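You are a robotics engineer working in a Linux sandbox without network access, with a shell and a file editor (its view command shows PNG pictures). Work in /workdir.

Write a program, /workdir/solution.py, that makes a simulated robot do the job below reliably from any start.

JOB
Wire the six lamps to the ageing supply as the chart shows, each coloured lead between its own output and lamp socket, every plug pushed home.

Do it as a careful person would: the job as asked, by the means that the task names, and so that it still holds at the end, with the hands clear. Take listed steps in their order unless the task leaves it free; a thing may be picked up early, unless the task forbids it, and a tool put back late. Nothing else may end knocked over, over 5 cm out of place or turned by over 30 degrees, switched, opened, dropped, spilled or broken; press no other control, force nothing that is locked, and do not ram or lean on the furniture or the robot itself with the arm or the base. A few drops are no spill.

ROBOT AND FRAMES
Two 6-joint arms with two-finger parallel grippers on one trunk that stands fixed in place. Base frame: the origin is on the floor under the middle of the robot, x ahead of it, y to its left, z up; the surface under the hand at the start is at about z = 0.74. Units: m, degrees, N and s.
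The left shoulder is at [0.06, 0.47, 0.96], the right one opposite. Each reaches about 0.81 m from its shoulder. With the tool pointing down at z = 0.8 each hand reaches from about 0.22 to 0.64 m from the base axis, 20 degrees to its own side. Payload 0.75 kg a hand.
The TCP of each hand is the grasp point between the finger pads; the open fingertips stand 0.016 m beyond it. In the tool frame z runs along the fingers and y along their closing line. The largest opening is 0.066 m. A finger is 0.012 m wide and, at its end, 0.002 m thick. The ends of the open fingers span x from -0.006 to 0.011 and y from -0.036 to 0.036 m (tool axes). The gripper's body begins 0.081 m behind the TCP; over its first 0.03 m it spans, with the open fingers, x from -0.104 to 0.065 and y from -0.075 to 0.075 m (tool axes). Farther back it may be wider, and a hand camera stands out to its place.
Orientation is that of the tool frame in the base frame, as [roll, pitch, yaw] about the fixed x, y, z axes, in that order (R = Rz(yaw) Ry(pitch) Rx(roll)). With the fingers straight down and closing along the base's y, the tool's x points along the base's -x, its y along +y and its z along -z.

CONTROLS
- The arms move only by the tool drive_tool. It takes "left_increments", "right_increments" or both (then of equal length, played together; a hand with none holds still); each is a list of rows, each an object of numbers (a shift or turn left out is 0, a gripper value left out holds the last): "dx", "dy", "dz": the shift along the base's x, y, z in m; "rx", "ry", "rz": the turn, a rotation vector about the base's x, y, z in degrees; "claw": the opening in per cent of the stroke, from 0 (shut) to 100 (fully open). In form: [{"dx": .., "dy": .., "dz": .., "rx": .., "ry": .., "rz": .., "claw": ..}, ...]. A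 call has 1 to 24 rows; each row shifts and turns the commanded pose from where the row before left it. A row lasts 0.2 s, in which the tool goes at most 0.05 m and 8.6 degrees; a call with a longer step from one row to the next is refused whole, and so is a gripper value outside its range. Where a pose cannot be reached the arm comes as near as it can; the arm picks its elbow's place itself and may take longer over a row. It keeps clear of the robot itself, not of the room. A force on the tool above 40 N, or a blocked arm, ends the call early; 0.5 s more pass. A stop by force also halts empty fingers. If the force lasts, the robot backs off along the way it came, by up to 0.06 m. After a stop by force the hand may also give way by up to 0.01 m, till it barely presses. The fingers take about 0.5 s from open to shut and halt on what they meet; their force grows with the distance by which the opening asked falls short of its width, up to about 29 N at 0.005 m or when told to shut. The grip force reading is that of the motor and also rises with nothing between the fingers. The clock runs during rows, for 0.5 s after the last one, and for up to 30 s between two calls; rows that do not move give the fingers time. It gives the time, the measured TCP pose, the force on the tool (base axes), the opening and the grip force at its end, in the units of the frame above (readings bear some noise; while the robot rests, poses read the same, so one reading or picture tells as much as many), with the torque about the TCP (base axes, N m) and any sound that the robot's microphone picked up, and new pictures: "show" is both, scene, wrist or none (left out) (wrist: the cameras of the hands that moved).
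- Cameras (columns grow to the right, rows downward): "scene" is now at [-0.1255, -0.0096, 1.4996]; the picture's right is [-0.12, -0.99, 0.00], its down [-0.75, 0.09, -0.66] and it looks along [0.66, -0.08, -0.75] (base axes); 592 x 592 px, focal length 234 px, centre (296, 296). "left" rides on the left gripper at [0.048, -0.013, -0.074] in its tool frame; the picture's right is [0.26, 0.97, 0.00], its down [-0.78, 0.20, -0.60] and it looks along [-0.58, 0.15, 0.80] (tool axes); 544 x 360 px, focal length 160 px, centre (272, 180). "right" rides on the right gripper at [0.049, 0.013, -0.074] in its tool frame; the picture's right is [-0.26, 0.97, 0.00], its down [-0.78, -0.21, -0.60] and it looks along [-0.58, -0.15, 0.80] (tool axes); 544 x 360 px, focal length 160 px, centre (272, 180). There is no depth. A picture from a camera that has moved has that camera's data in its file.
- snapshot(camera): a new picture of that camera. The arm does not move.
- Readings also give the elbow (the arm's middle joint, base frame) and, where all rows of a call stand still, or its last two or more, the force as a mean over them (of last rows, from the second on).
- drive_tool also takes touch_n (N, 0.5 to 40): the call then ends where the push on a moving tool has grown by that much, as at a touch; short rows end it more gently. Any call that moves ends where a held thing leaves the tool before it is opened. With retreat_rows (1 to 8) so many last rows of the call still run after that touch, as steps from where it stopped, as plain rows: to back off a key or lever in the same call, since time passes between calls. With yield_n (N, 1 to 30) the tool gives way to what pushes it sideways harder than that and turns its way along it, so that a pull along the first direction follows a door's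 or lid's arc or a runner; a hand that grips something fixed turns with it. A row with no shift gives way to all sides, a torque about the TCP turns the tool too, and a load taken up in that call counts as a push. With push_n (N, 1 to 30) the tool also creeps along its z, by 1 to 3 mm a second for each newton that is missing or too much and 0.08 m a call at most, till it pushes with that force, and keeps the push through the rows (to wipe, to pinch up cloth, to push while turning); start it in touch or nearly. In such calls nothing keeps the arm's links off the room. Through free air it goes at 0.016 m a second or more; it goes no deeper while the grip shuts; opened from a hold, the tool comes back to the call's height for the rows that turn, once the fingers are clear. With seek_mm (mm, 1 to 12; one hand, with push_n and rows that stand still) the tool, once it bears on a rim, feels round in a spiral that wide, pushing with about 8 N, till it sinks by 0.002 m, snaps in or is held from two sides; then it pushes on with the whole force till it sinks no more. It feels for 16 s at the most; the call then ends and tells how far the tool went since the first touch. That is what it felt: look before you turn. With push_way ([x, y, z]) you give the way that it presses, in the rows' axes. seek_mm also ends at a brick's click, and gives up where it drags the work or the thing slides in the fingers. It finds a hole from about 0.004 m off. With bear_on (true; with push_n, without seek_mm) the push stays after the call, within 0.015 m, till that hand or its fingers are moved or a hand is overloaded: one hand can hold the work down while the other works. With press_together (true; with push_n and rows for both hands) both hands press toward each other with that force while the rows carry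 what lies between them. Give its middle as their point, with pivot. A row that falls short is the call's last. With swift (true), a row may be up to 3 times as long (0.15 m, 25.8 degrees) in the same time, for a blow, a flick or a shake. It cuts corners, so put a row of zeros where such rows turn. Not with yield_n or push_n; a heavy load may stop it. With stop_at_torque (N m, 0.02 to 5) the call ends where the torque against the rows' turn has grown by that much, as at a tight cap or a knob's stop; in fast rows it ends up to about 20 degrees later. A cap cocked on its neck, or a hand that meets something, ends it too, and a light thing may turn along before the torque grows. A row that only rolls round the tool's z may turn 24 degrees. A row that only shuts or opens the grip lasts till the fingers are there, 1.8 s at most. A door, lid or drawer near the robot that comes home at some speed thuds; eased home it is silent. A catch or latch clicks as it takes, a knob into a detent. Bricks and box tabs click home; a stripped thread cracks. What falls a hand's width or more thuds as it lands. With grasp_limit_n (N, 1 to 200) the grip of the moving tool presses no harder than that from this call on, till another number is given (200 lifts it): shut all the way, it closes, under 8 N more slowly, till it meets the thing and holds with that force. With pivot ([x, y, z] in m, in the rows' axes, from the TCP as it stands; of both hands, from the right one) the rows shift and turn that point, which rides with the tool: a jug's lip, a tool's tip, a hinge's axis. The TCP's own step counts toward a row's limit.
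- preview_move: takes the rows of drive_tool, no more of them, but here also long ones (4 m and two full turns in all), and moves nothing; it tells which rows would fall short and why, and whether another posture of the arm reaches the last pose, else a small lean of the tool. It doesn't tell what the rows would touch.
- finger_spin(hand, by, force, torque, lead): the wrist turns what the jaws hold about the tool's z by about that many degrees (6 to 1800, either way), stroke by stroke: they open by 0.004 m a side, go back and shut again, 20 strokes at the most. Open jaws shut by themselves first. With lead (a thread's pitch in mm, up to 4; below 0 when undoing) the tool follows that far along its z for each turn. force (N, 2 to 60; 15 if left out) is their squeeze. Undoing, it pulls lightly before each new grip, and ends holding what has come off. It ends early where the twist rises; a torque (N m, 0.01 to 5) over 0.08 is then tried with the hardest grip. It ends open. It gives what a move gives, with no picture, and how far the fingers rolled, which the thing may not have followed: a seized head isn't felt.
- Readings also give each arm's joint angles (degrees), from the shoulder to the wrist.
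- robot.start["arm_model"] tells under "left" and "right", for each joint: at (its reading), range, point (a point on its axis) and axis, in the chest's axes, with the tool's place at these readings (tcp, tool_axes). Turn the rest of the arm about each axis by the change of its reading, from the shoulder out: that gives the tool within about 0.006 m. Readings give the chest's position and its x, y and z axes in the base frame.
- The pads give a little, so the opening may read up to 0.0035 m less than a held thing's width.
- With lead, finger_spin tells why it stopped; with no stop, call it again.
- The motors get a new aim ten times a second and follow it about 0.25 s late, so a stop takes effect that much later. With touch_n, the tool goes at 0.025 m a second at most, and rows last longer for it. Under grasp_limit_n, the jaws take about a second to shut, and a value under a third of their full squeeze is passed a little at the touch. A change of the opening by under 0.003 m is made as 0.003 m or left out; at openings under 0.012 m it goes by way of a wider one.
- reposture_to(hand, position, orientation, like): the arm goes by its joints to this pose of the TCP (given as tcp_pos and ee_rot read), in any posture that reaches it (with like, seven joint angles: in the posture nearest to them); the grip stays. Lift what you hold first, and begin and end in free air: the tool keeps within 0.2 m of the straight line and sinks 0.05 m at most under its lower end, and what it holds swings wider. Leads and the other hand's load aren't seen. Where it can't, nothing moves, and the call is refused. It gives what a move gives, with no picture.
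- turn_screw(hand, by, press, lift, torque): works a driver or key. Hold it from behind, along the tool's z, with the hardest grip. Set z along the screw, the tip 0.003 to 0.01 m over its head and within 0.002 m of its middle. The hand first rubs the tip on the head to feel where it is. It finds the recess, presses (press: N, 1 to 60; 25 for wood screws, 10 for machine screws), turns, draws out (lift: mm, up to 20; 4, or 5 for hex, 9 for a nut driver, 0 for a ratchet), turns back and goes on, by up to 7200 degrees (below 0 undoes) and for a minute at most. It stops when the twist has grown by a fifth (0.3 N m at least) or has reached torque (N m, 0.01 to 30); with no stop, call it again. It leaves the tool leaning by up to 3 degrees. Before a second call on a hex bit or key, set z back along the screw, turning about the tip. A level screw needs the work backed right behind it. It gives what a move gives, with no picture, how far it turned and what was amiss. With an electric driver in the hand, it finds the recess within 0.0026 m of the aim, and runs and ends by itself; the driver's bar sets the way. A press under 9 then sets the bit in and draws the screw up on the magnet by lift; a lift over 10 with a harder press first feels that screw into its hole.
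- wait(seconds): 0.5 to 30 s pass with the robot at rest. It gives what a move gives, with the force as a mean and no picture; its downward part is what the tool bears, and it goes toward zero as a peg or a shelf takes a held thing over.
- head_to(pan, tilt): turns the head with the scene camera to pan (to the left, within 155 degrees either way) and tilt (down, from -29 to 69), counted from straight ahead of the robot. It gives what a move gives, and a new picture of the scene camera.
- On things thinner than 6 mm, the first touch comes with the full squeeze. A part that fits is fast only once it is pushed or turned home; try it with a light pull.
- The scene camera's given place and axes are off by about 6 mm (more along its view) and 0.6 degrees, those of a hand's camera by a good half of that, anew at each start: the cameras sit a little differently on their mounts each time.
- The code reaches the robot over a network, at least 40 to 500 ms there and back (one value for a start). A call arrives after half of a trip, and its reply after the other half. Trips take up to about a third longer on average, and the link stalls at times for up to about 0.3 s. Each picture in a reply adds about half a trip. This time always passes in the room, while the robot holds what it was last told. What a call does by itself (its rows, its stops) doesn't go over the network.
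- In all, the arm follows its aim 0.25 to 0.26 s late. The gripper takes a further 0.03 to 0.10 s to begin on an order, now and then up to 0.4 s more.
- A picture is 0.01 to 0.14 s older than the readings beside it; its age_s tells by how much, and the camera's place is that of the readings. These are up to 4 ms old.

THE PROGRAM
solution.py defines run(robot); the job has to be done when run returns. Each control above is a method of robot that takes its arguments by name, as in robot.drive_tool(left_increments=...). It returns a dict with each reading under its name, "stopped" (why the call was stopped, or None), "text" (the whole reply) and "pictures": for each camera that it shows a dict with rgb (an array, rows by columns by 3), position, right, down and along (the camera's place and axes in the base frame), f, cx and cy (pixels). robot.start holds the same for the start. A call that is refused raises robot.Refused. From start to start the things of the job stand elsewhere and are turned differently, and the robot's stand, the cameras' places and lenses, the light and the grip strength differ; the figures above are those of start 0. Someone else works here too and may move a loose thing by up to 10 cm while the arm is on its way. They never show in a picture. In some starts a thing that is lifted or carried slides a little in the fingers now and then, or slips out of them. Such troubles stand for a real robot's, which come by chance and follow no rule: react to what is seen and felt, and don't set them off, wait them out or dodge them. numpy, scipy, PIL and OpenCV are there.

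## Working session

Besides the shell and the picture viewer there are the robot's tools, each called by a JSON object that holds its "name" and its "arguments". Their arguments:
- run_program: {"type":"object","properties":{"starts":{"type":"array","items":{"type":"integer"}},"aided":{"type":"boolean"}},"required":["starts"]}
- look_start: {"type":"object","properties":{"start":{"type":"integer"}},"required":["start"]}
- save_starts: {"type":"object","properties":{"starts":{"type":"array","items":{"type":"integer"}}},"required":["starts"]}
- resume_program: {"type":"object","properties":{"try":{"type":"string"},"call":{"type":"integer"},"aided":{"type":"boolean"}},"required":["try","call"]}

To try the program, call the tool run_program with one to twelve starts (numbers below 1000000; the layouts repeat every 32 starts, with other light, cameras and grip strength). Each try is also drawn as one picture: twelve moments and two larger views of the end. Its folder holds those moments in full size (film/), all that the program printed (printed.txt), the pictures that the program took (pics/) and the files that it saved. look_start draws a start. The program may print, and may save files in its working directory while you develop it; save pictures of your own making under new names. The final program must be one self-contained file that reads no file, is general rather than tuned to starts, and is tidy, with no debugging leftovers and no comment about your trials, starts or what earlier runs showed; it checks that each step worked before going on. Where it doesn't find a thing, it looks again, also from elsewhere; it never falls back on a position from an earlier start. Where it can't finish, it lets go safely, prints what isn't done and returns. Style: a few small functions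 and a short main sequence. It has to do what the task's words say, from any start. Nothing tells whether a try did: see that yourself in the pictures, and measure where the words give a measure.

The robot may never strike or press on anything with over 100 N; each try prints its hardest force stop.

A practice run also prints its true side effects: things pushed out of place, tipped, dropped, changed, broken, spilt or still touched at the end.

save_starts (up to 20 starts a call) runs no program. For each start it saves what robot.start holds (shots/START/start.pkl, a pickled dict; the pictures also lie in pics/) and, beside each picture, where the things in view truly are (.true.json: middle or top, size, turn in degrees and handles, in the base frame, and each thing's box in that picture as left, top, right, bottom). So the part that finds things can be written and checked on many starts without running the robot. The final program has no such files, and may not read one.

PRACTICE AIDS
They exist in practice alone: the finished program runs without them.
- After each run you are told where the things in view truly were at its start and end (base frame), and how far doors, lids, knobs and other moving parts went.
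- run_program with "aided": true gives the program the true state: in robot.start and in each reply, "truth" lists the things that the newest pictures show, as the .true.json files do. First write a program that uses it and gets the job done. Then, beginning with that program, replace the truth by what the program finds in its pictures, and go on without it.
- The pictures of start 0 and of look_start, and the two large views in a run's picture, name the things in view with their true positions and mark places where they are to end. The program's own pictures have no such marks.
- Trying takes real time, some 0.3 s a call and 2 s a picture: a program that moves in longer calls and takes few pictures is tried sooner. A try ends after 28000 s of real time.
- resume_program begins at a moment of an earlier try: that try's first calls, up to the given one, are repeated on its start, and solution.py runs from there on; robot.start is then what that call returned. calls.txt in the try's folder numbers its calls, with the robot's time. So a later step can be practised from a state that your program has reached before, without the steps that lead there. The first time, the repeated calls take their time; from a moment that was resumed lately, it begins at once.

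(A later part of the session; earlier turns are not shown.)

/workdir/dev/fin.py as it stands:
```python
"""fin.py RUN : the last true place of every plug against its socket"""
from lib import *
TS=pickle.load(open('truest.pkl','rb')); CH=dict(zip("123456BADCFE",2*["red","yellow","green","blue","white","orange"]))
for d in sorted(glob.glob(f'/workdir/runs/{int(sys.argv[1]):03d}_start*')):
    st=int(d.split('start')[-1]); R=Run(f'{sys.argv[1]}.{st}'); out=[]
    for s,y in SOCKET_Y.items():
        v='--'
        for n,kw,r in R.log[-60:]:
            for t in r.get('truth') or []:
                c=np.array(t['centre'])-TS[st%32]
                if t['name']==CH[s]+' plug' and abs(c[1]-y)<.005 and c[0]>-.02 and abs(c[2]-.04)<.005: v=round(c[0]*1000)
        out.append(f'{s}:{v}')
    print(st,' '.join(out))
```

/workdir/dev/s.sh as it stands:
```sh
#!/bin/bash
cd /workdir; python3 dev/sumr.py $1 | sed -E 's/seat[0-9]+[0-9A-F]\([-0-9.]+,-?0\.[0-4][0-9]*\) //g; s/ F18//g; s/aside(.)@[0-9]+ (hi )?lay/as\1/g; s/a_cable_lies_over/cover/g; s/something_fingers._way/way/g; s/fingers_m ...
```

{"name": "run_program", "arguments": {"starts": [128,131,133,134,136,137,138,142,143,144,145,148], "aided": true}}

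```text
start 128: the program ran to its end; ended at 844 s after 641 calls; force stops 0; side effects: none; picture: runs/027_start128/film.png
truly, at the start (base frame, m): red lead middle [0.268, -0.199, 0.743]; red plug middle [0.288, -0.057, 0.746], turned -13.0 degrees; red plug middle [0.33, -0.083, 0.746], turned -44.0 degrees; yellow lead middle [0.34, 0.19, 0.743]; yellow plug middle [0.385, 0.321, 0.746], turned -155.0 degrees; yellow plug middle [0.429, 0.297, 0.746], turned 76.0 degrees; green lead middle [0.342, -0.32, 0.743]; green plug middle [0.292, -0.447, 0.746], turned -101.0 degrees; green plug middle [0.34, -0.46, 0.746], turned 36.0 degrees; blue lead middle [0.438, 0.298, 0.743]; blue plug middle [0.381, 0.424, 0.746], turned -21.0 degrees; blue plug middle [0.429, 0.437, 0.746], turned -138.0 degrees; white lead middle [0.483, -0.359, 0.743]; white plug middle [0.417, -0.481, 0.746], turned -128.0 degrees; white plug middle [0.464, -0.496, 0.746], turned -86.0 degrees; orange lead middle [0.41, 0.059, 0.743]
truly, at the end (base frame, m): red lead middle [0.42, 0.172, 0.757]; red plug middle [0.53, 0.27, 0.78], turned 141.0 degrees; yellow lead middle [0.458, 0.191, 0.77]; yellow plug middle [0.531, 0.364, 0.78], turned 93.0 degrees; green lead middle [0.48, -0.14, 0.764]; green plug middle [0.531, -0.276, 0.78], turned -100.0 degrees; green plug middle [0.531, -0.025, 0.78], turned 72.0 degrees; blue lead middle [0.427, 0.061, 0.77]; blue plug middle [0.53, -0.075, 0.78], turned -89.0 degrees; white lead middle [0.456, -0.281, 0.765]; white plug middle [0.53, -0.125, 0.781], turned 12.0 degrees; orange lead middle [0.479, -0.252, 0.754]; orange plug middle [0.531, -0.175, 0.78], turned -137.0 degrees; sample lamp middle [0.595, -0.464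, 0.848], turned -170.0 degrees; sample lamp middle [0.595, 0.364, 0.848], turned 90.0 degrees; sample lamp middle [0.595, -0.37, 0.848], turned 140.0 degrees
All six leads are wired as the chart shows: {'orange': '6E', 'yellow': '2A', 'red': '1B', 'green': '3D', 'white': '5F', 'blue': '4C'}

start 131: the program ran to its end; ended at 789 s after 639 calls; force stops 0; side effects: none; picture: runs/027_start131/film.png
truly, at the start (base frame, m): red lead middle [0.383, 0.044, 0.743]; red plug middle [0.284, 0.141, 0.747], turned -92.0 degrees; red plug middle [0.325, 0.17, 0.747], turned 123.0 degrees; yellow lead middle [0.399, 0.206, 0.743]; yellow plug middle [0.386, 0.324, 0.746], turned -116.0 degrees; yellow plug middle [0.434, 0.339, 0.746], turned -93.0 degrees; green lead middle [0.343, -0.202, 0.743]; green plug middle [0.283, -0.327, 0.747], turned -105.0 degrees; green plug middle [0.331, -0.341, 0.746], turned -66.0 degrees; blue lead middle [0.26, 0.2, 0.743]; blue plug middle [0.272, 0.301, 0.746], turned -163.0 degrees; blue plug middle [0.321, 0.29, 0.746], turned -174.0 degrees; white lead middle [0.266, -0.267, 0.743]; white plug middle [0.264, -0.406, 0.746], turned -118.0 degrees; white plug middle [0.313, -0.398, 0.746], turned 58.0 degrees; orange lead middle [0.38, -0.002, 0.744]
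truly, at the end (base frame, m): red lead middle [0.396, 0.189, 0.769]; red plug middle [0.481, 0.125, 0.78], turned 36.0 degrees; red plug middle [0.481, 0.32, 0.78], turned -86.0 degrees; yellow lead middle [0.405, 0.246, 0.768]; yellow plug middle [0.481, 0.075, 0.78], turned -48.0 degrees; yellow plug middle [0.481, 0.414, 0.78], turned 90.0 degrees; green lead middle [0.438, -0.071, 0.753]; green plug middle [0.481, 0.025, 0.78], turned -87.0 degrees; green plug middle [0.481, -0.226, 0.78], turned -33.0 degrees; blue lead middle [0.388, 0.114, 0.759]; blue plug middle [0.481, 0.226, 0.78], turned -81.0 degrees; blue plug middle [0.481, -0.025, 0.78], turned -90.0 degrees; white lead middle [0.422, -0.231, 0.764]; white plug middle [0.48, -0.075, 0.781], turned -5.0 degrees; white plug middle [0.481, -0.414, 0.78], turned 90.0 degrees; orange lead middle [0.401, -0.179, 0.76]
Retrying: stopped in row 7 (left hand): the held thing left the tool; the commanded pose is now the measured one
All six leads are wired as the chart shows: {'orange': '6E', 'blue': '4C', 'yellow': '2A', 'red': '1B', 'green': '3D', 'white': '5F'}

start 133: the program ran to its end; ended at 683 s after 613 calls; force stops 0; side effects: none; picture: runs/027_start133/film.png
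truly, at the start (base frame, m): red lead middle [0.406, -0.092, 0.745]; red plug middle [0.379, 0.044, 0.746], turned -153.0 degrees; red plug middle [0.429, 0.045, 0.746], turned 178.0 degrees; yellow lead middle [0.408, 0.337, 0.743]; yellow plug middle [0.427, 0.474, 0.746], turned -152.0 degrees; yellow plug middle [0.475, 0.459, 0.746], turned 79.0 degrees; green lead middle [0.421, -0.281, 0.744]; green plug middle [0.397, -0.412, 0.746], turned 45.0 degrees; green plug middle [0.446, -0.416, 0.746], turned 37.0 degrees; blue lead middle [0.408, 0.261, 0.744]; blue plug middle [0.385, 0.397, 0.746], turned -123.0 degrees; blue plug middle [0.427, 0.398, 0.747], turned -86.0 degrees; white lead middle [0.397, -0.177, 0.743]; white plug middle [0.454, -0.305, 0.746], turned -80.0 degrees; white plug middle [0.494, -0.272, 0.746], turned -88.0 degrees; orange lead middle [0.467, 0.072, 0.743]
truly, at the end (base frame, m): red lead middle [0.406, 0.262, 0.757]; red plug middle [0.531, 0.37, 0.78], turned 95.0 degrees; yellow lead middle [0.438, 0.295, 0.769]; yellow plug middle [0.531, 0.464, 0.78], turned 90.0 degrees; green lead middle [0.437, -0.079, 0.755]; green plug middle [0.531, -0.176, 0.78], turned -15.0 degrees; blue lead middle [0.462, 0.117, 0.766]; white lead middle [0.455, -0.194, 0.769]; white plug middle [0.53, -0.025, 0.78], turned -76.0 degrees; orange lead middle [0.423, -0.171, 0.756]; orange plug middle [0.531, -0.075, 0.78], turned 109.0 degrees; orange plug middle [0.53, -0.27, 0.779], turned -176.0 degrees; sample lamp middle [0.595, 0.464, 0.848], turned 90.0 degrees; sample lamp middle [0.595, -0.364, 0.848], turned -170.0 degrees; sample lamp middle [0.595, 0.37, 0.848], turned 140.0 degrees; sample lamp middle [0.595, -0.27, 0.848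], turned 140.0 degrees
Retrying: something is in the fingers' way
All six leads are wired as the chart shows: {'red': '1B', 'orange': '6E', 'white': '5F', 'green': '3D', 'blue': '4C', 'yellow': '2A'}

start 134: the program ran to its end; ended at 862 s after 582 calls; force stops 0; side effects: none; picture: runs/027_start134/film.png
truly, at the start (base frame, m): red lead middle [0.279, -0.068, 0.743]; red plug middle [0.238, 0.064, 0.746], turned -107.0 degrees; red plug middle [0.287, 0.07, 0.746], turned -56.0 degrees; yellow lead middle [0.451, 0.307, 0.743]; yellow plug middle [0.386, 0.417, 0.747], turned 126.0 degrees; yellow plug middle [0.426, 0.447, 0.746], turned 161.0 degrees; green lead middle [0.316, -0.323, 0.743]; green plug middle [0.36, -0.454, 0.746], turned -93.0 degrees; green plug middle [0.404, -0.431, 0.746], turned 120.0 degrees; blue lead middle [0.348, 0.377, 0.743]; blue plug middle [0.352, 0.475, 0.746], turned -23.0 degrees; blue plug middle [0.393, 0.504, 0.746], turned 52.0 degrees; white lead middle [0.439, -0.219, 0.743]; white plug middle [0.367, -0.335, 0.746], turned 52.0 degrees; white plug middle [0.412, -0.357, 0.746], turned -120.0 degrees; orange lead middle [0.392, 0.06, 0.743]
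truly, at the end (base frame, m): red lead middle [0.354, 0.273, 0.76]; red plug middle [0.481, 0.37, 0.78], turned 93.0 degrees; red plug middle [0.481, 0.175, 0.78], turned 174.0 degrees; yellow lead middle [0.397, 0.293, 0.769]; yellow plug middle [0.481, 0.125, 0.78], turned -133.0 degrees; yellow plug middle [0.48, 0.464, 0.78], turned 96.0 degrees; green lead middle [0.421, -0.013, 0.758]; green plug middle [0.48, 0.075, 0.779], turned -97.0 degrees; green plug middle [0.481, -0.176, 0.78], turned 161.0 degrees; blue lead middle [0.396, 0.157, 0.759]; blue plug middle [0.481, 0.025, 0.78], turned 165.0 degrees; blue plug middle [0.481, 0.276, 0.78], turned 94.0 degrees; white lead middle [0.402, -0.185, 0.766]; white plug middle [0.481, -0.025, 0.78], turned 176.0 degrees; white plug middle [0.481, -0.364, 0.78], turned 90.0 degrees; orange lead middle [0.438, -0.121, 0.759]
All six leads are wired as the chart shows: {'orange': '6E', 'blue': '4C', 'yellow': '2A', 'red': '1B', 'green': '3D', 'white': '5F'}

start 136: the program ran to its end; ended at 937 s after 719 calls; force stops 0; side effects: none; picture: runs/027_start136/film.png
truly, at the start (base frame, m): red lead middle [0.346, 0.003, 0.743]; red plug middle [0.246, 0.099, 0.746], turned -84.0 degrees; red plug middle [0.286, 0.128, 0.746], turned 131.0 degrees; yellow lead middle [0.357, 0.211, 0.743]; yellow plug middle [0.404, 0.334, 0.746], turned -122.0 degrees; yellow plug middle [0.443, 0.324, 0.746], turned -78.0 degrees; green lead middle [0.405, -0.381, 0.743]; green plug middle [0.332, -0.498, 0.746], turned -131.0 degrees; green plug middle [0.378, -0.517, 0.746], turned -90.0 degrees; blue lead middle [0.297, 0.312, 0.743]; blue plug middle [0.306, 0.451, 0.746], turned -81.0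 degrees; blue plug middle [0.354, 0.438, 0.746], turned 40.0 degrees; white lead middle [0.443, -0.186, 0.743]; white plug middle [0.383, -0.303, 0.746], turned 81.0 degrees; white plug middle [0.427, -0.325, 0.746], turned 59.0 degrees; orange lead middle [0.366, 0.077, 0.744]
truly, at the end (base frame, m): red lead middle [0.441, 0.212, 0.757]; red plug middle [0.481, 0.32, 0.78], turned 79.0 degrees; yellow lead middle [0.44, 0.239, 0.761]; yellow plug middle [0.481, 0.414, 0.78], turned 92.0 degrees; green lead middle [0.401, -0.092, 0.772]; green plug middle [0.481, -0.226, 0.78], turned -31.0 degrees; blue lead middle [0.382, 0.099, 0.771]; blue plug middle [0.481, -0.025, 0.78], turned -85.0 degrees; white lead middle [0.403, -0.235, 0.762]; white plug middle [0.481, -0.075, 0.78], turned 176.0 degrees; white plug middle [0.481, -0.414, 0.78], turned 91.0 degrees; orange lead middle [0.43, -0.197, 0.756]; orange plug middle [0.481, -0.125, 0.78], turned -119.0 degrees; orange plug middle [0.481, -0.32, 0.78], turned -144.0 degrees; sample lamp middle [0.545, -0.414, 0.848], turned -170.0 degrees; sample lamp middle [0.545, 0.414, 0.848], turned 90.0 degrees
All six leads are wired as the chart shows: {'white': '5F', 'orange': '6E', 'yellow': '2A', 'red': '1B', 'green': '3D', 'blue': '4C'}

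start 137: the program ran to its end; ended at 865 s after 648 calls; force stops 0; side effects: none; picture: runs/027_start137/film.png
truly, at the start (base frame, m): red lead middle [0.312, -0.12, 0.743]; red plug middle [0.287, 0.017, 0.746], turned -114.0 degrees; red plug middle [0.337, 0.017, 0.746], turned -63.0 degrees; yellow lead middle [0.463, 0.157, 0.743]; yellow plug middle [0.429, 0.275, 0.746], turned 175.0 degrees; yellow plug middle [0.472, 0.299, 0.746], turned -4.0 degrees; green lead middle [0.327, -0.33, 0.743]; green plug middle [0.261, -0.452, 0.746], turned -128.0 degrees; green plug middle [0.309, -0.468, 0.746], turned -86.0 degrees; blue lead middle [0.343, 0.333, 0.743]; blue plug middle [0.247, 0.432, 0.746], turned 4.0 degrees; blue plug middle [0.288, 0.46, 0.746], turned -122.0 degrees; white lead middle [0.428, -0.149, 0.743]; white plug middle [0.422, -0.272, 0.746], turned -70.0 degrees; white plug middle [0.471, -0.284, 0.746], turned 150.0 degrees; orange lead middle [0.413, 0.071, 0.743]
truly, at the end (base frame, m): red lead middle [0.43, 0.203, 0.756]; red plug middle [0.481, 0.125, 0.78], turned -141.0 degrees; red plug middle [0.481, 0.32, 0.78], turned -4.0 degrees; yellow lead middle [0.41, 0.239, 0.763]; yellow plug middle [0.48, 0.075, 0.78], turned -173.0 degrees; yellow plug middle [0.481, 0.414, 0.78], turned 91.0 degrees; green lead middle [0.42, -0.063, 0.764]; green plug middle [0.481, 0.025, 0.78], turned 63.0 degrees; green plug middle [0.481, -0.226, 0.78], turned -93.0 degrees; blue lead middle [0.412, 0.102, 0.769]; blue plug middle [0.481, 0.226, 0.78], turned -166.0 degrees; blue plug middle [0.481, -0.025, 0.78], turned -82.0 degrees; white lead middle [0.422, -0.24, 0.759]; white plug middle [0.48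, -0.075, 0.779], turned -177.0 degrees; white plug middle [0.481, -0.414, 0.78], turned 83.0 degrees; orange lead middle [0.372, -0.215, 0.76]
All six leads are wired as the chart shows: {'yellow': '2A', 'red': '1B', 'white': '5F', 'orange': '6E', 'green': '3D', 'blue': '4C'}

start 138: the program ran to its end; ended at 2035 s after 1463 calls; force stops 3, the hardest at 40 N; side effects: none; picture: runs/027_start138/film.png
truly, at the start (base frame, m): red lead middle [0.245, -0.015, 0.743]; red plug middle [0.246, 0.124, 0.746], turned -125.0 degrees; red plug middle [0.295, 0.115, 0.746], turned -74.0 degrees; yellow lead middle [0.359, 0.201, 0.743]; yellow plug middle [0.322, 0.335, 0.746], turned -119.0 degrees; yellow plug middle [0.372, 0.339, 0.746], turned -94.0 degrees; green lead middle [0.319, -0.259, 0.743]; green plug middle [0.257, -0.383, 0.746], turned -116.0 degrees; green plug middle [0.305, -0.397, 0.746], turned -82.0 degrees; blue lead middle [0.286, 0.302, 0.743]; blue plug middle [0.241, 0.431, 0.746], turned -51.0 degrees; blue plug middle [0.289, 0.442, 0.746], turned -82.0 degrees; white lead middle [0.35, -0.152, 0.743]; white plug middle [0.32, -0.283, 0.746], turned -65.0 degrees; white plug middle [0.37, -0.284, 0.746], turned 72.0 degrees; orange lead middle [0.431, 0.057, 0.743]
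truly, at the end (base frame, m): red lead middle [0.355, 0.212, 0.756]; red plug middle [0.48, 0.319, 0.78], turned -47.0 degrees; red plug middle [0.481, 0.125, 0.78], turned -9.0 degrees; yellow lead middle [0.414, 0.229, 0.765]; yellow plug middle [0.481, 0.075, 0.78], turned -18.0 degrees; yellow plug middle [0.481, 0.414, 0.78], turned 91.0 degrees; green lead middle [0.426, -0.091, 0.768]; green plug middle [0.481, 0.025, 0.78], turned -90.0 degrees; green plug middle [0.481, -0.226, 0.78], turned 151.0 degrees; blue lead middle [0.433, 0.083, 0.761]; blue plug middle [0.481, 0.226, 0.78], turned 88.0 degrees; blue plug middle [0.478, -0.025, 0.781], turned -91.0 degrees; white lead middle [0.399, -0.228, 0.761]; white plug middle [0.48, -0.413, 0.78], turned 89.0 degrees; white plug middle [0.48, -0.075, 0.779], turned 176.0 degrees; orange lead middle [0.433, -0.192, 0.756]
Retrying: a cable lies over the yellow plug
Retrying: a cable lies over the yellow plug
Retrying: a cable lies over the yellow plug
Retrying: a cable lies over the white plug
Retrying: there is no room to grip the cable
Retrying: a cable lies over the white plug
A plug was heard to come out; checking them all.
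Retrying: the fingers hold 11 mm
Retrying: something is in the fingers' way
All six leads are wired as the chart shows: {'orange': '6E', 'yellow': '2A', 'red': '1B', 'green': '3D', 'white': '5F', 'blue': '4C'}

start 142: the program ran to its end; ended at 814 s after 677 calls; force stops 0; side effects: none; picture: runs/027_start142/film.png
truly, at the start (base frame, m): red lead middle [0.25, -0.167, 0.743]; red plug middle [0.215, -0.033, 0.746], turned -110.0 degrees; red plug middle [0.265, -0.029, 0.746], turned -59.0 degrees; yellow lead middle [0.375, 0.279, 0.743]; yellow plug middle [0.391, 0.417, 0.746], turned 102.0 degrees; yellow plug middle [0.439, 0.402, 0.746], turned 169.0 degrees; green lead middle [0.33, -0.361, 0.743]; green plug middle [0.344, -0.499, 0.746], turned -94.0 degrees; green plug middle [0.392, -0.485, 0.746], turned -52.0 degrees; blue lead middle [0.349, 0.17, 0.744]; blue plug middle [0.385, 0.304, 0.746], turned -119.0 degrees; blue plug middle [0.43, 0.282, 0.746], turned 162.0 degrees; white lead middle [0.441, -0.209, 0.743]; white plug middle [0.372, -0.325, 0.746], turned -133.0 degrees; white plug middle [0.417, -0.347, 0.746], turned -117.0 degrees; orange lead middle [0.454, 0.126, 0.743]
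truly, at the end (base frame, m): red lead middle [0.454, 0.174, 0.768]; red plug middle [0.481, 0.125, 0.78], turned -29.0 degrees; red plug middle [0.481, 0.32, 0.78], turned 84.0 degrees; yellow lead middle [0.401, 0.233, 0.762]; yellow plug middle [0.481, 0.075, 0.78], turned -81.0 degrees; yellow plug middle [0.481, 0.414, 0.78], turned 91.0 degrees; green lead middle [0.384, -0.096, 0.774]; green plug middle [0.481, 0.025, 0.78], turned -85.0 degrees; green plug middle [0.481, -0.226, 0.78], turned -17.0 degrees; blue lead middle [0.406, 0.07, 0.766]; blue plug middle [0.48, -0.025, 0.78], turned -97.0 degrees; blue plug middle [0.481, 0.226, 0.78], turned -81.0 degrees; white lead middle [0.408, -0.239, 0.762]; white plug middle [0.481, -0.075, 0.78], turned -168.0 degrees; white plug middle [0.48, -0.414, 0.78], turned 81.0 degrees; orange lead middle [0.393, -0.181, 0.768]
A plug was heard to come out; checking them all.
All six leads are wired as the chart shows: {'white': '5F', 'orange': '6E', 'blue': '4C', 'yellow': '2A', 'red': '1B', 'green': '3D'}

start 143: the program ran to its end; ended at 967 s after 578 calls; force stops 0; side effects: none; picture: runs/027_start143/film.png
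truly, at the start (base frame, m): red lead middle [0.306, -0.034, 0.744]; red plug middle [0.266, 0.098, 0.746], turned -64.0 degrees; red plug middle [0.341, 0.107, 0.75], turned -148.0 degrees; yellow lead middle [0.374, 0.182, 0.743]; yellow plug middle [0.362, 0.324, 0.746], turned 131.0 degrees; yellow plug middle [0.409, 0.306, 0.746], turned -82.0 degrees; green lead middle [0.357, -0.213, 0.744]; green plug middle [0.271, -0.32, 0.746], turned 150.0 degrees; green plug middle [0.314, -0.345, 0.747], turned -119.0 degrees; blue lead middle [0.326, 0.366, 0.743]; blue plug middle [0.341, 0.502, 0.746], turned -64.0 degrees; blue plug middle [0.389, 0.491, 0.746], turned -139.0 degrees; white lead middle [0.387, -0.273, 0.743]; white plug middle [0.399, -0.411, 0.746], turned 172.0 degrees; white plug middle [0.447, -0.398, 0.746], turned 158.0 degrees; orange lead middle [0.329, 0.077, 0.743]
truly, at the end (base frame, m): red lead middle [0.432, 0.201, 0.755]; red plug middle [0.481, 0.125, 0.78], turned -104.0 degrees; red plug middle [0.481, 0.32, 0.78], turned 91.0 degrees; yellow lead middle [0.433, 0.231, 0.758]; yellow plug middle [0.481, 0.075, 0.78], turned 16.0 degrees; yellow plug middle [0.48, 0.414, 0.78], turned 82.0 degrees; green lead middle [0.426, -0.069, 0.763]; green plug middle [0.481, 0.025, 0.78], turned -93.0 degrees; green plug middle [0.481, -0.226, 0.78], turned 14.0 degrees; blue lead middle [0.387, 0.099, 0.765]; blue plug middle [0.481, -0.025, 0.78], turned -94.0 degrees; blue plug middle [0.481, 0.226, 0.78], turned 29.0 degrees; white lead middle [0.397, -0.236, 0.761]; white plug middle [0.481, -0.075, 0.78], turned -120.0 degrees; white plug middle [0.481, -0.414, 0.78], turned 93.0 degrees; orange lead middle [0.431, -0.198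, 0.756]
All six leads are wired as the chart shows: {'orange': '6E', 'yellow': '2A', 'red': '1B', 'green': '3D', 'white': '5F', 'blue': '4C'}

start 144: the program ran to its end; ended at 3446 s after 2352 calls; force stops 1, the hardest at 40 N; side effects: none; picture: runs/027_start144/film.png
truly, at the start (base frame, m): red lead middle [0.267, -0.073, 0.743]; red plug middle [0.239, 0.063, 0.746], turned -121.0 degrees; red plug middle [0.289, 0.064, 0.747], turned 90.0 degrees; yellow lead middle [0.379, 0.13, 0.744]; yellow plug middle [0.371, 0.268, 0.746], turned -51.0 degrees; yellow plug middle [0.421, 0.262, 0.746], turned -35.0 degrees; green lead middle [0.27, -0.241, 0.744]; green plug middle [0.279, -0.38, 0.746], turned -165.0 degrees; green plug middle [0.327, -0.367, 0.746], turned -163.0 degrees; blue lead middle [0.272, 0.156, 0.743]; blue plug middle [0.224, 0.275, 0.746], turned -105.0 degrees; blue plug middle [0.272, 0.29, 0.746], turned -72.0 degrees; white lead middle [0.431, -0.343, 0.743]; white plug middle [0.365, -0.463, 0.746], turned -140.0 degrees; white plug middle [0.411, -0.481, 0.746], turned -105.0 degrees; orange lead middle [0.389, -0.004, 0.744]
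truly, at the end (base frame, m): red lead middle [0.419, 0.154, 0.753]; red plug middle [0.48, 0.27, 0.779], turned 1.0 degrees; yellow lead middle [0.44, 0.194, 0.762]; yellow plug middle [0.48, 0.364, 0.779], turned -90.0 degrees; green lead middle [0.398, -0.138, 0.769]; green plug middle [0.48, -0.025, 0.78], turned -122.0 degrees; green plug middle [0.481, -0.276, 0.78], turned -117.0 degrees; blue lead middle [0.412, 0.053, 0.759]; blue plug middle [0.48, -0.075, 0.78], turned -88.0 degrees; white lead middle [0.407, -0.282, 0.765]; white plug middle [0.481, -0.125, 0.78], turned 28.0 degrees; white plug middle [0.481, -0.464, 0.78], turned -89.0 degrees; orange lead middle [0.428, -0.202, 0.756]; orange plug middle [0.481, -0.175, 0.78], turned -167.0 degrees; orange plug middle [0.481, -0.37, 0.78], turned 90.0 degrees; sample lamp middle [0.545, -0.464, 0.848], turned -170.0 degrees
Retrying: a cable lies over the yellow plug
Retrying: no yellow plug lies there
Retrying: no yellow plug lies there
A plug was heard to come out; checking them all.
Retrying: something is in the fingers' way
A plug was heard to come out; checking them all.
A plug was heard to come out; checking them all.
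A plug was heard to come out; checking them all.
A plug was heard to come out; checking them all.
A plug was heard to come out; checking them all.
Retrying: the fingers missed the yellow cable
Retrying: the fingers missed the yellow cable
Retrying: there is no room to grip the yellow plug
Retrying: the fingers missed the yellow cable
Retrying: there is no room to grip the yellow plug
A plug was heard to come out; checking them all.
A plug was heard to come out; checking them all.
Retrying: something is in the fingers' way
Retrying: the fingers missed the red cable
Retrying: something is in the fingers' way
Retrying: stopped in row 12 (right hand): the held thing left the tool; the commanded pose is now the measured one
Retrying: stopped in row 4 (left hand): the held thing left the tool; the commanded pose is now the measured one
All six leads are wired as the chart shows: {'orange': '6E', 'blue': '4C', 'yellow': '2A', 'red': '1B', 'green': '3D', 'white': '5F'}

start 145: the program ran to its end; ended at 686 s after 593 calls; force stops 0; side effects: none; picture: runs/027_start145/film.png
truly, at the start (base frame, m): red lead middle [0.324, -0.081, 0.744]; red plug middle [0.28, 0.051, 0.746], turned -154.0 degrees; red plug middle [0.33, 0.055, 0.747], turned -78.0 degrees; yellow lead middle [0.432, 0.278, 0.743]; yellow plug middle [0.406, 0.414, 0.746], turned -123.0 degrees; yellow plug middle [0.456, 0.414, 0.746], turned -98.0 degrees; green lead middle [0.344, -0.342, 0.743]; green plug middle [0.356, -0.48, 0.746], turned -103.0 degrees; green plug middle [0.404, -0.467, 0.746], turned -163.0 degrees; blue lead middle [0.336, 0.184, 0.744]; blue plug middle [0.3, 0.317, 0.746], turned 1.0 degrees; blue plug middle [0.35, 0.322, 0.746], turned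 33.0 degrees; white lead middle [0.369, -0.227, 0.743]; white plug middle [0.391, -0.376, 0.746], turned -178.0 degrees; white plug middle [0.436, -0.334, 0.746], turned -138.0 degrees; orange lead middle [0.344, 0.037, 0.743]
truly, at the end (base frame, m): red lead middle [0.407, 0.209, 0.759]; red plug middle [0.531, 0.32, 0.78], turned -87.0 degrees; red plug middle [0.531, 0.125, 0.78], turned -155.0 degrees; yellow lead middle [0.441, 0.246, 0.767]; yellow plug middle [0.531, 0.075, 0.78], turned -81.0 degrees; yellow plug middle [0.531, 0.414, 0.78], turned -82.0 degrees; green lead middle [0.436, -0.099, 0.76]; green plug middle [0.531, 0.025, 0.78], turned -90.0 degrees; green plug middle [0.531, -0.225, 0.78], turned 177.0 degrees; blue lead middle [0.499, 0.058, 0.757]; blue plug middle [0.531, -0.025, 0.78], turned 65.0 degrees; blue plug middle [0.531, 0.226, 0.78], turned -79.0 degrees; white lead middle [0.435, -0.247, 0.76]; white plug middle [0.531, -0.414, 0.78], turned 90.0 degrees; white plug middle [0.531, -0.075, 0.78], turned 117.0 degrees; orange lead middle [0.484, -0.168, 0.758]
All six leads are wired as the chart shows: {'orange': '6E', 'blue': '4C', 'yellow': '2A', 'red': '1B', 'green': '3D', 'white': '5F'}

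start 148: the program ran to its end; ended at 871 s after 704 calls; force stops 0; side effects: none; picture: runs/027_start148/film.png
truly, at the start (base frame, m): red lead middle [0.318, -0.081, 0.743]; red plug middle [0.33, 0.054, 0.746], turned -102.0 degrees; red plug middle [0.379, 0.046, 0.746], turned -72.0 degrees; yellow lead middle [0.466, 0.249, 0.743]; yellow plug middle [0.426, 0.367, 0.746], turned -84.0 degrees; yellow plug middle [0.469, 0.392, 0.746], turned 20.0 degrees; green lead middle [0.336, -0.319, 0.744]; green plug middle [0.247, -0.432, 0.746], turned 90.0 degrees; green plug middle [0.296, -0.447, 0.746], turned -81.0 degrees; blue lead middle [0.398, 0.32, 0.743]; blue plug middle [0.327, 0.429, 0.746], turned -55.0 degrees; blue plug middle [0.367, 0.458, 0.746], turned 34.0 degrees; white lead middle [0.407, -0.316, 0.744]; white plug middle [0.372, -0.445, 0.746], turned -113.0 degrees; white plug middle [0.418, -0.459, 0.746], turned 76.0 degrees; orange lead middle [0.398, 0.083, 0.743]
truly, at the end (base frame, m): red lead middle [0.371, 0.22, 0.76]; red plug middle [0.48, 0.125, 0.78], turned -153.0 degrees; red plug middle [0.48, 0.32, 0.781], turned 104.0 degrees; yellow lead middle [0.411, 0.245, 0.779]; yellow plug middle [0.481, 0.075, 0.78], turned 89.0 degrees; yellow plug middle [0.481, 0.414, 0.78], turned 90.0 degrees; green lead middle [0.419, -0.15, 0.758]; green plug middle [0.48, 0.024, 0.78], turned -91.0 degrees; green plug middle [0.481, -0.227, 0.78], turned 118.0 degrees; blue lead middle [0.388, 0.098, 0.763]; blue plug middle [0.481, -0.025, 0.78], turned -89.0 degrees; blue plug middle [0.481, 0.226, 0.78], turned -99.0 degrees; white lead middle [0.412, -0.252, 0.783]; white plug middle [0.481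, -0.075, 0.78], turned -14.0 degrees; white plug middle [0.48, -0.413, 0.78], turned 89.0 degrees; orange lead middle [0.429, -0.205, 0.76]
Retrying: no white plug lies there
Retrying: the fingers hold 10 mm
Retrying: no white plug lies there
All six leads are wired as the chart shows: {'orange': '6E', 'red': '1B', 'green': '3D', 'white': '5F', 'blue': '4C', 'yellow': '2A'}
```

```bash
cd /workdir; sh dev/s.sh 027 2600; cd dev; python3 fin.py 27; cd ..; grep -E "seated 4|reseat|pushed|EVENT" runs/027_start138/dev.txt | tail -48 | sed 's/  */ /g' | cut -c1-100
```

```text
start128 642 calls: | yA asy39 ; | rB lay101 ; | oE | o6 | y2 | r1 | gD | g3 | wF asw400 ; | w5 | bC | b4 reseat@572
start131 640 calls: | bC T40:stopped_row_7_(left_ha STOP40 ; | wF reseat@122 | oE | o6 | b4 hi | yA asy278 ; | y2 | rB | r1 | gD | g3 | w5 reE(-2.6)@569
start133 614 calls: | rB hi T36:way ; | r1 hi | oE | o6 | wF asw211 ; | w5 | gD | g3 | bC miss421 | b4 hi | yA asy498 ; | y2
start134 583 calls: | oE | o6 | bC | b4 | yA asy197 ; | y2 | rB | r1 | gD | g3 | wF asw461 ; | w5
start136 720 calls: | wF asw39 ; | w5 | oE | o6 | yA asy222 ; | y2 | rB miss349 reB(-1.6)@374 | r1 | gD | g3 | bC | b4 reseat@623 reB(-1.6)@669
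start137 649 calls: | yA asy39 ; | y2 | rB | r1 | wF asw225 ; | w5 | oE lay331 ; | o6 | gD | g3 | bC | b4 reseat@585
start138 1464 calls: | rB | oE miss105 | o6 | yA asidey@175 T178:cover ; T185:cover ; tug194 ; twin@218 | y2 T258:cover ; tug267 ; out2@294 ; tug301 | r1 | gD | g3 | wF asw459 ; | w5 T510:cover ; tug519 T522:no_room_to_grip_cable ; T529:cover ; tug538 ; out5@568 ; tug575 | bC | b4 STOP675 re4(-1.7)@680 STOP695 re4(-2.3)@699 STOP714 seat7174(-2.1,0.96) | y2 | w5 tug768 POP785 POP787 reD(-4.8)@793 out6@820 out4@826 | o6 w17 | b4 miss917 STOP917 miss939 STOP939 miss961 STOP961 miss981 STOP981 lay982 ; miss1024 STOP1024 miss1048 STOP1048 miss1071 STOP1071 miss1095 STOP1095 lay1096 ; tug1109 T1124:fingers_hold_11_mm ; hi miss1166 STOP1166 re4(-1.6)@1201 T1208:way | w5 re5(-2.0)@1250 reseat@1280 re4(-1.6)@1302 STOP1317 re4(-1.9)@1321 STOP1336 re5(-1.6)@1363 re4(-1.7)@1385 STOP1400 re4(-2.0)@1404 STOP1419 seat14484(-1.7,0.97)
start142 678 calls: | rB lay39 ; | wF asw99 ; | w5 | oE lay202 ; | o6 | bC | b4 hi POP369 outB@391 | yA asy406 ; | y2 | rB | r1 | gD | g3
start143 579 calls: | oE | rB hi | o6 | yA asy160 ; | y2 | r1 | gD | g3 | wF asw385 ; | w5 | bC | b4
start144 2353 calls: | bC | oE | o6 hi | b4 | yA T197:cover ; hi lay214 ; T225:no_lies ; T233:no_lies ; tug243 ; hi POP279 pop, pop279 miss300 STOP300 lay302 out4@319 outC@326 | bC | b4 hi | yA outA@417 ; tug424 | rB T456:way ; | r1 tug505 ; tug532 ; tug559 ; tug586 ; out1@614 ; tug621 | gD | g3 | wF asw735 ; | w5 | yA pullA@868 POP877 reE(-2.1)@885 re6(-2.5)@910 ; seat983A(-1.9,0.95) seat987A(-1.7,0.95) pullA@987 POP996 ; pullA@1062 POP1071 re6(-2.3)@1083 ; pullA@1158 POP1167 seat11796(-1.7,0.96) ; pullA@1232 POP1241 seat1249E(-1.9,0.96) re6(-2.2)@1253 ; outA@1292 ; hi lay1307 ; tug1321 | r1 tug1348 ; | yA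 lay1425 ; w17 | y2 tug1480 T1504:missed ; tug1513 ; out2@1549 ; tug1556 T1580:missed ; T1591:no_room_to_grip ; tug1600 T1624:missed ; T1631:no_room_to_grip ; tug1640 ; tug1666 ; out2@1693 ; tug1700 ; reseat@1765 reseat@1789 reseat@1820 POP1837 out1@1842 reseat@1846 | r1 tug1899 POP1916 out2@1940 seat1946A(-2.0,0.98) ; hi T1958:way ; tug1967 T1992:missed ; out1@2003 ; tug2010 ; hi T2042:way ; tug2051 T2069:stopped_row_12_(right_ STOP2069 ; T2085:stopped_row_4_(left_ha STOP2085 ; tug2094 ; hi | y2 reA(-6.1)@2237 reA(-3.8)@2258 seat2278A(-1.6,0.93) reA(-1.9)@2304 seat2350A(-1.8,0.95)
start145 594 calls: | oE | rB | o6 hi w14 | bC asideb@142 twin@148 hi lay158 ; | b4 | yA asy259 ; | y2 | r1 | gD | g3 | wF | w5 tug508 ;
start148 705 calls: | oE | rB hi | o6 | r1 | gD | g3 | wF asw280 ; | w5 T331:no_lies ; tug340 T355:fingers_hold_10_mm ; T366:no_lies ; tug375 ; out5@402 ; tug409 | bC | b4 | yA asy523 ; tug537 ; | y2 | w5
128 1:-9 2:-9 3:-9 4:-10 5:-10 6:-9 A:-9 B:-10 C:-9 D:-9 E:-9 F:-10
131 1:-9 2:-9 3:-9 4:-9 5:-10 6:-- A:-9 B:-9 C:-9 D:-9 E:-- F:-9
133 1:-9 2:-9 3:-10 4:-9 5:-10 6:-9 A:-9 B:-9 C:-9 D:-9 E:-10 F:-9
134 1:-9 2:-9 3:-10 4:-9 5:-9 6:-- A:-10 B:-9 C:-9 D:-9 E:-- F:-9
136 1:-- 2:-- 3:-- 4:-- 5:-- 6:-- A:-- B:-- C:-- D:-- E:-- F:--
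137 1:-9 2:-10 3:-9 4:-9 5:-10 6:-- A:-9 B:-9 C:-9 D:-9 E:-- F:-9
138 1:-9 2:-9 3:-9 4:-12 5:-10 6:-- A:-9 B:-10 C:-9 D:-9 E:-- F:-10
142 1:-9 2:-9 3:-9 4:-10 5:-9 6:-- A:-9 B:-9 C:-9 D:-9 E:-- F:-10
143 1:-9 2:-9 3:-9 4:-9 5:-9 6:-- A:-10 B:-9 C:-9 D:-9 E:-- F:-9
144 1:-10 2:-10 3:-10 4:-10 5:-9 6:-9 A:-10 B:-10 C:-9 D:-9 E:-9 F:-9
145 1:-9 2:-9 3:-9 4:-9 5:-9 6:-- A:-9 B:-9 C:-9 D:-9 E:-- F:-9
148 1:-10 2:-9 3:-10 4:-9 5:-9 6:-- A:-9 B:-10 C:-9 D:-9 E:-- F:-10
[695] pushed 15 [ -0.6 -23.9 39. -0.3 -0.9 1. ] [-3.8 -4.1 1.7] 
[699] seated 4 [-2.3 -0.1 0. -3. 0.3 0. ] 0.95
[699] EVENT reseat
[714] pushed 15 [ -1.6 -24.2 39.2 0. -1.6 0.7] [-4.2 -4.2 2.2] 
[717] seated 4 [-2.1 -0. -0.1 -1.2 0.2 -0.8] 0.96
[757] pushed 12 [-0.7 74.6 39.5 -0.5 -1.4 0.1] [-10.3 9.3 3.6] snap
[793] EVENT reseat
[810] pushed 18 [ 1. -225.5 39.1 0.3 -1. 0.3] [-0.8 0.3 2.6] 
[820] EVENT out6
[822] seated 4 [-1. 0. 0. 43.7 0. -0.1] 0.01
[824] seated 4 [0. 0. 0. 0. 0. 0.] 0.0
[826] seated 4 [0. 0. 0. 0. 0. 0.] 0.0
[826] EVENT out4
[876] pushed 9 [ 2.5 -125.2 39.8 -0.9 -0.2 0.6] [-4.9 -2.7 4.8] snap
[917] pushed 15 [ -2.3 -24.5 39.7 -0.6 0. 0.8] [-2.9 -2.7 0.6] 
[939] pushed 12 [ -2.2 -24.5 40.1 -1.1 -0.7 -0.4] [-3. -3.3 1.3] 
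[961] pushed 15 [ -2.4 -24.6 40.2 -0.3 -1.2 0.7] [-3.1 -4. 2. ] 
[981] pushed 15 [ -9.3 -23.2 37.2 -0.8 -1.2 0.7] [-2.5 -4.1 0.1] 
[1024] pushed 12 [ -2.6 -24.5 40. -0.6 -0.7 0.6] [-3. -2.3 1.4] 
[1048] pushed 15 [ -2.4 -24.7 40.1 -1.1 -1.3 0. ] [-2.8 -3.8 0.9] 
[1071] pushed 15 [ -2.1 -25.3 39.7 -1.2 -1.8 0.4] [-3.2 -3.5 2.4] 
[1095] pushed 15 [ -1.5 -24.5 39. 0. -1.4 1. ] [-2.4 -1. 2.3] 
[1166] pushed 15 [ -0.7 -24.1 38.6 -0.9 -3.5 1.2] [-1.7 -2.3 2.2] 
[1198] pushed 18 [ -0.5 -24.5 39.6 -1.1 -1.1 0.8] [-15.8 -21. -0.9] snap
[1201] seated 4 [-1.6 -0.2 -0.2 -1.4 0.2 -0. ] 0.96
[1201] EVENT reseat
[1247] pushed 15 [ -1.7 -74.9 39.8 -0.2 -2.9 2.2] [-0.6 -1.4 -1.1] snap
[1250] EVENT reseat
[1266] pushed 18 [ -0.8 -74.7 39.4 -0.5 -0.2 -0.3] [-9.3 -9.3 6.1] 
[1280] EVENT reseat
[1296] pushed 18 [ -0.6 -74.4 38.2 0.1 -1.2 0.3] [-4.3 -3.5 3.9] 
[1302] seated 4 [-1.6 -0.4 -0.2 -1.8 0.3 -0.5] 0.96
[1302] EVENT reseat
[1317] pushed 15 [ -2.1 -24.6 38.2 -0.2 -0.7 1. ] [-4.1 -3.7 1.2] 
[1321] seated 4 [-1.9 -0.2 -0.1 -2.7 0.1 -0.3] 0.95
[1321] EVENT reseat
[1336] pushed 15 [ -1.3 -24.9 39.2 -0.4 -1.6 0.7] [-4.6 -5.2 1.7] 
[1339] seated 4 [-1.5 0. -0.2 1.2 0.8 -0.6] 0.94
[1363] EVENT reseat
[1379] pushed 18 [ -1.5 -74.5 39.3 0.1 -0.9 0.9] [-6.8 -7.4 3.3] 
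[1385] seated 4 [-1.7 -0.1 -0.1 0.3 0.3 -0.5] 0.97
[1385] EVENT reseat
[1400] pushed 15 [ -0.3 -24.2 39.8 -0.2 -0.6 0.9] [-5. -3.8 2.6] 
[1404] seated 4 [-2. -0.1 -0.2 -2.1 0.5 -0.2] 0.95
[1404] EVENT reseat
[1419] pushed 15 [ -1.6 -24.5 39.5 0.3 -1.7 0.7] [-3.6 -4.3 2.9] 
[1422] seated 4 [-1.4 -0.3 -0.2 -1. 0.7 -0.8] 0.94
[1448] seated 4 [-1.7 -0.3 -0.2 -1.6 0.3 -0.8] 0.97
```

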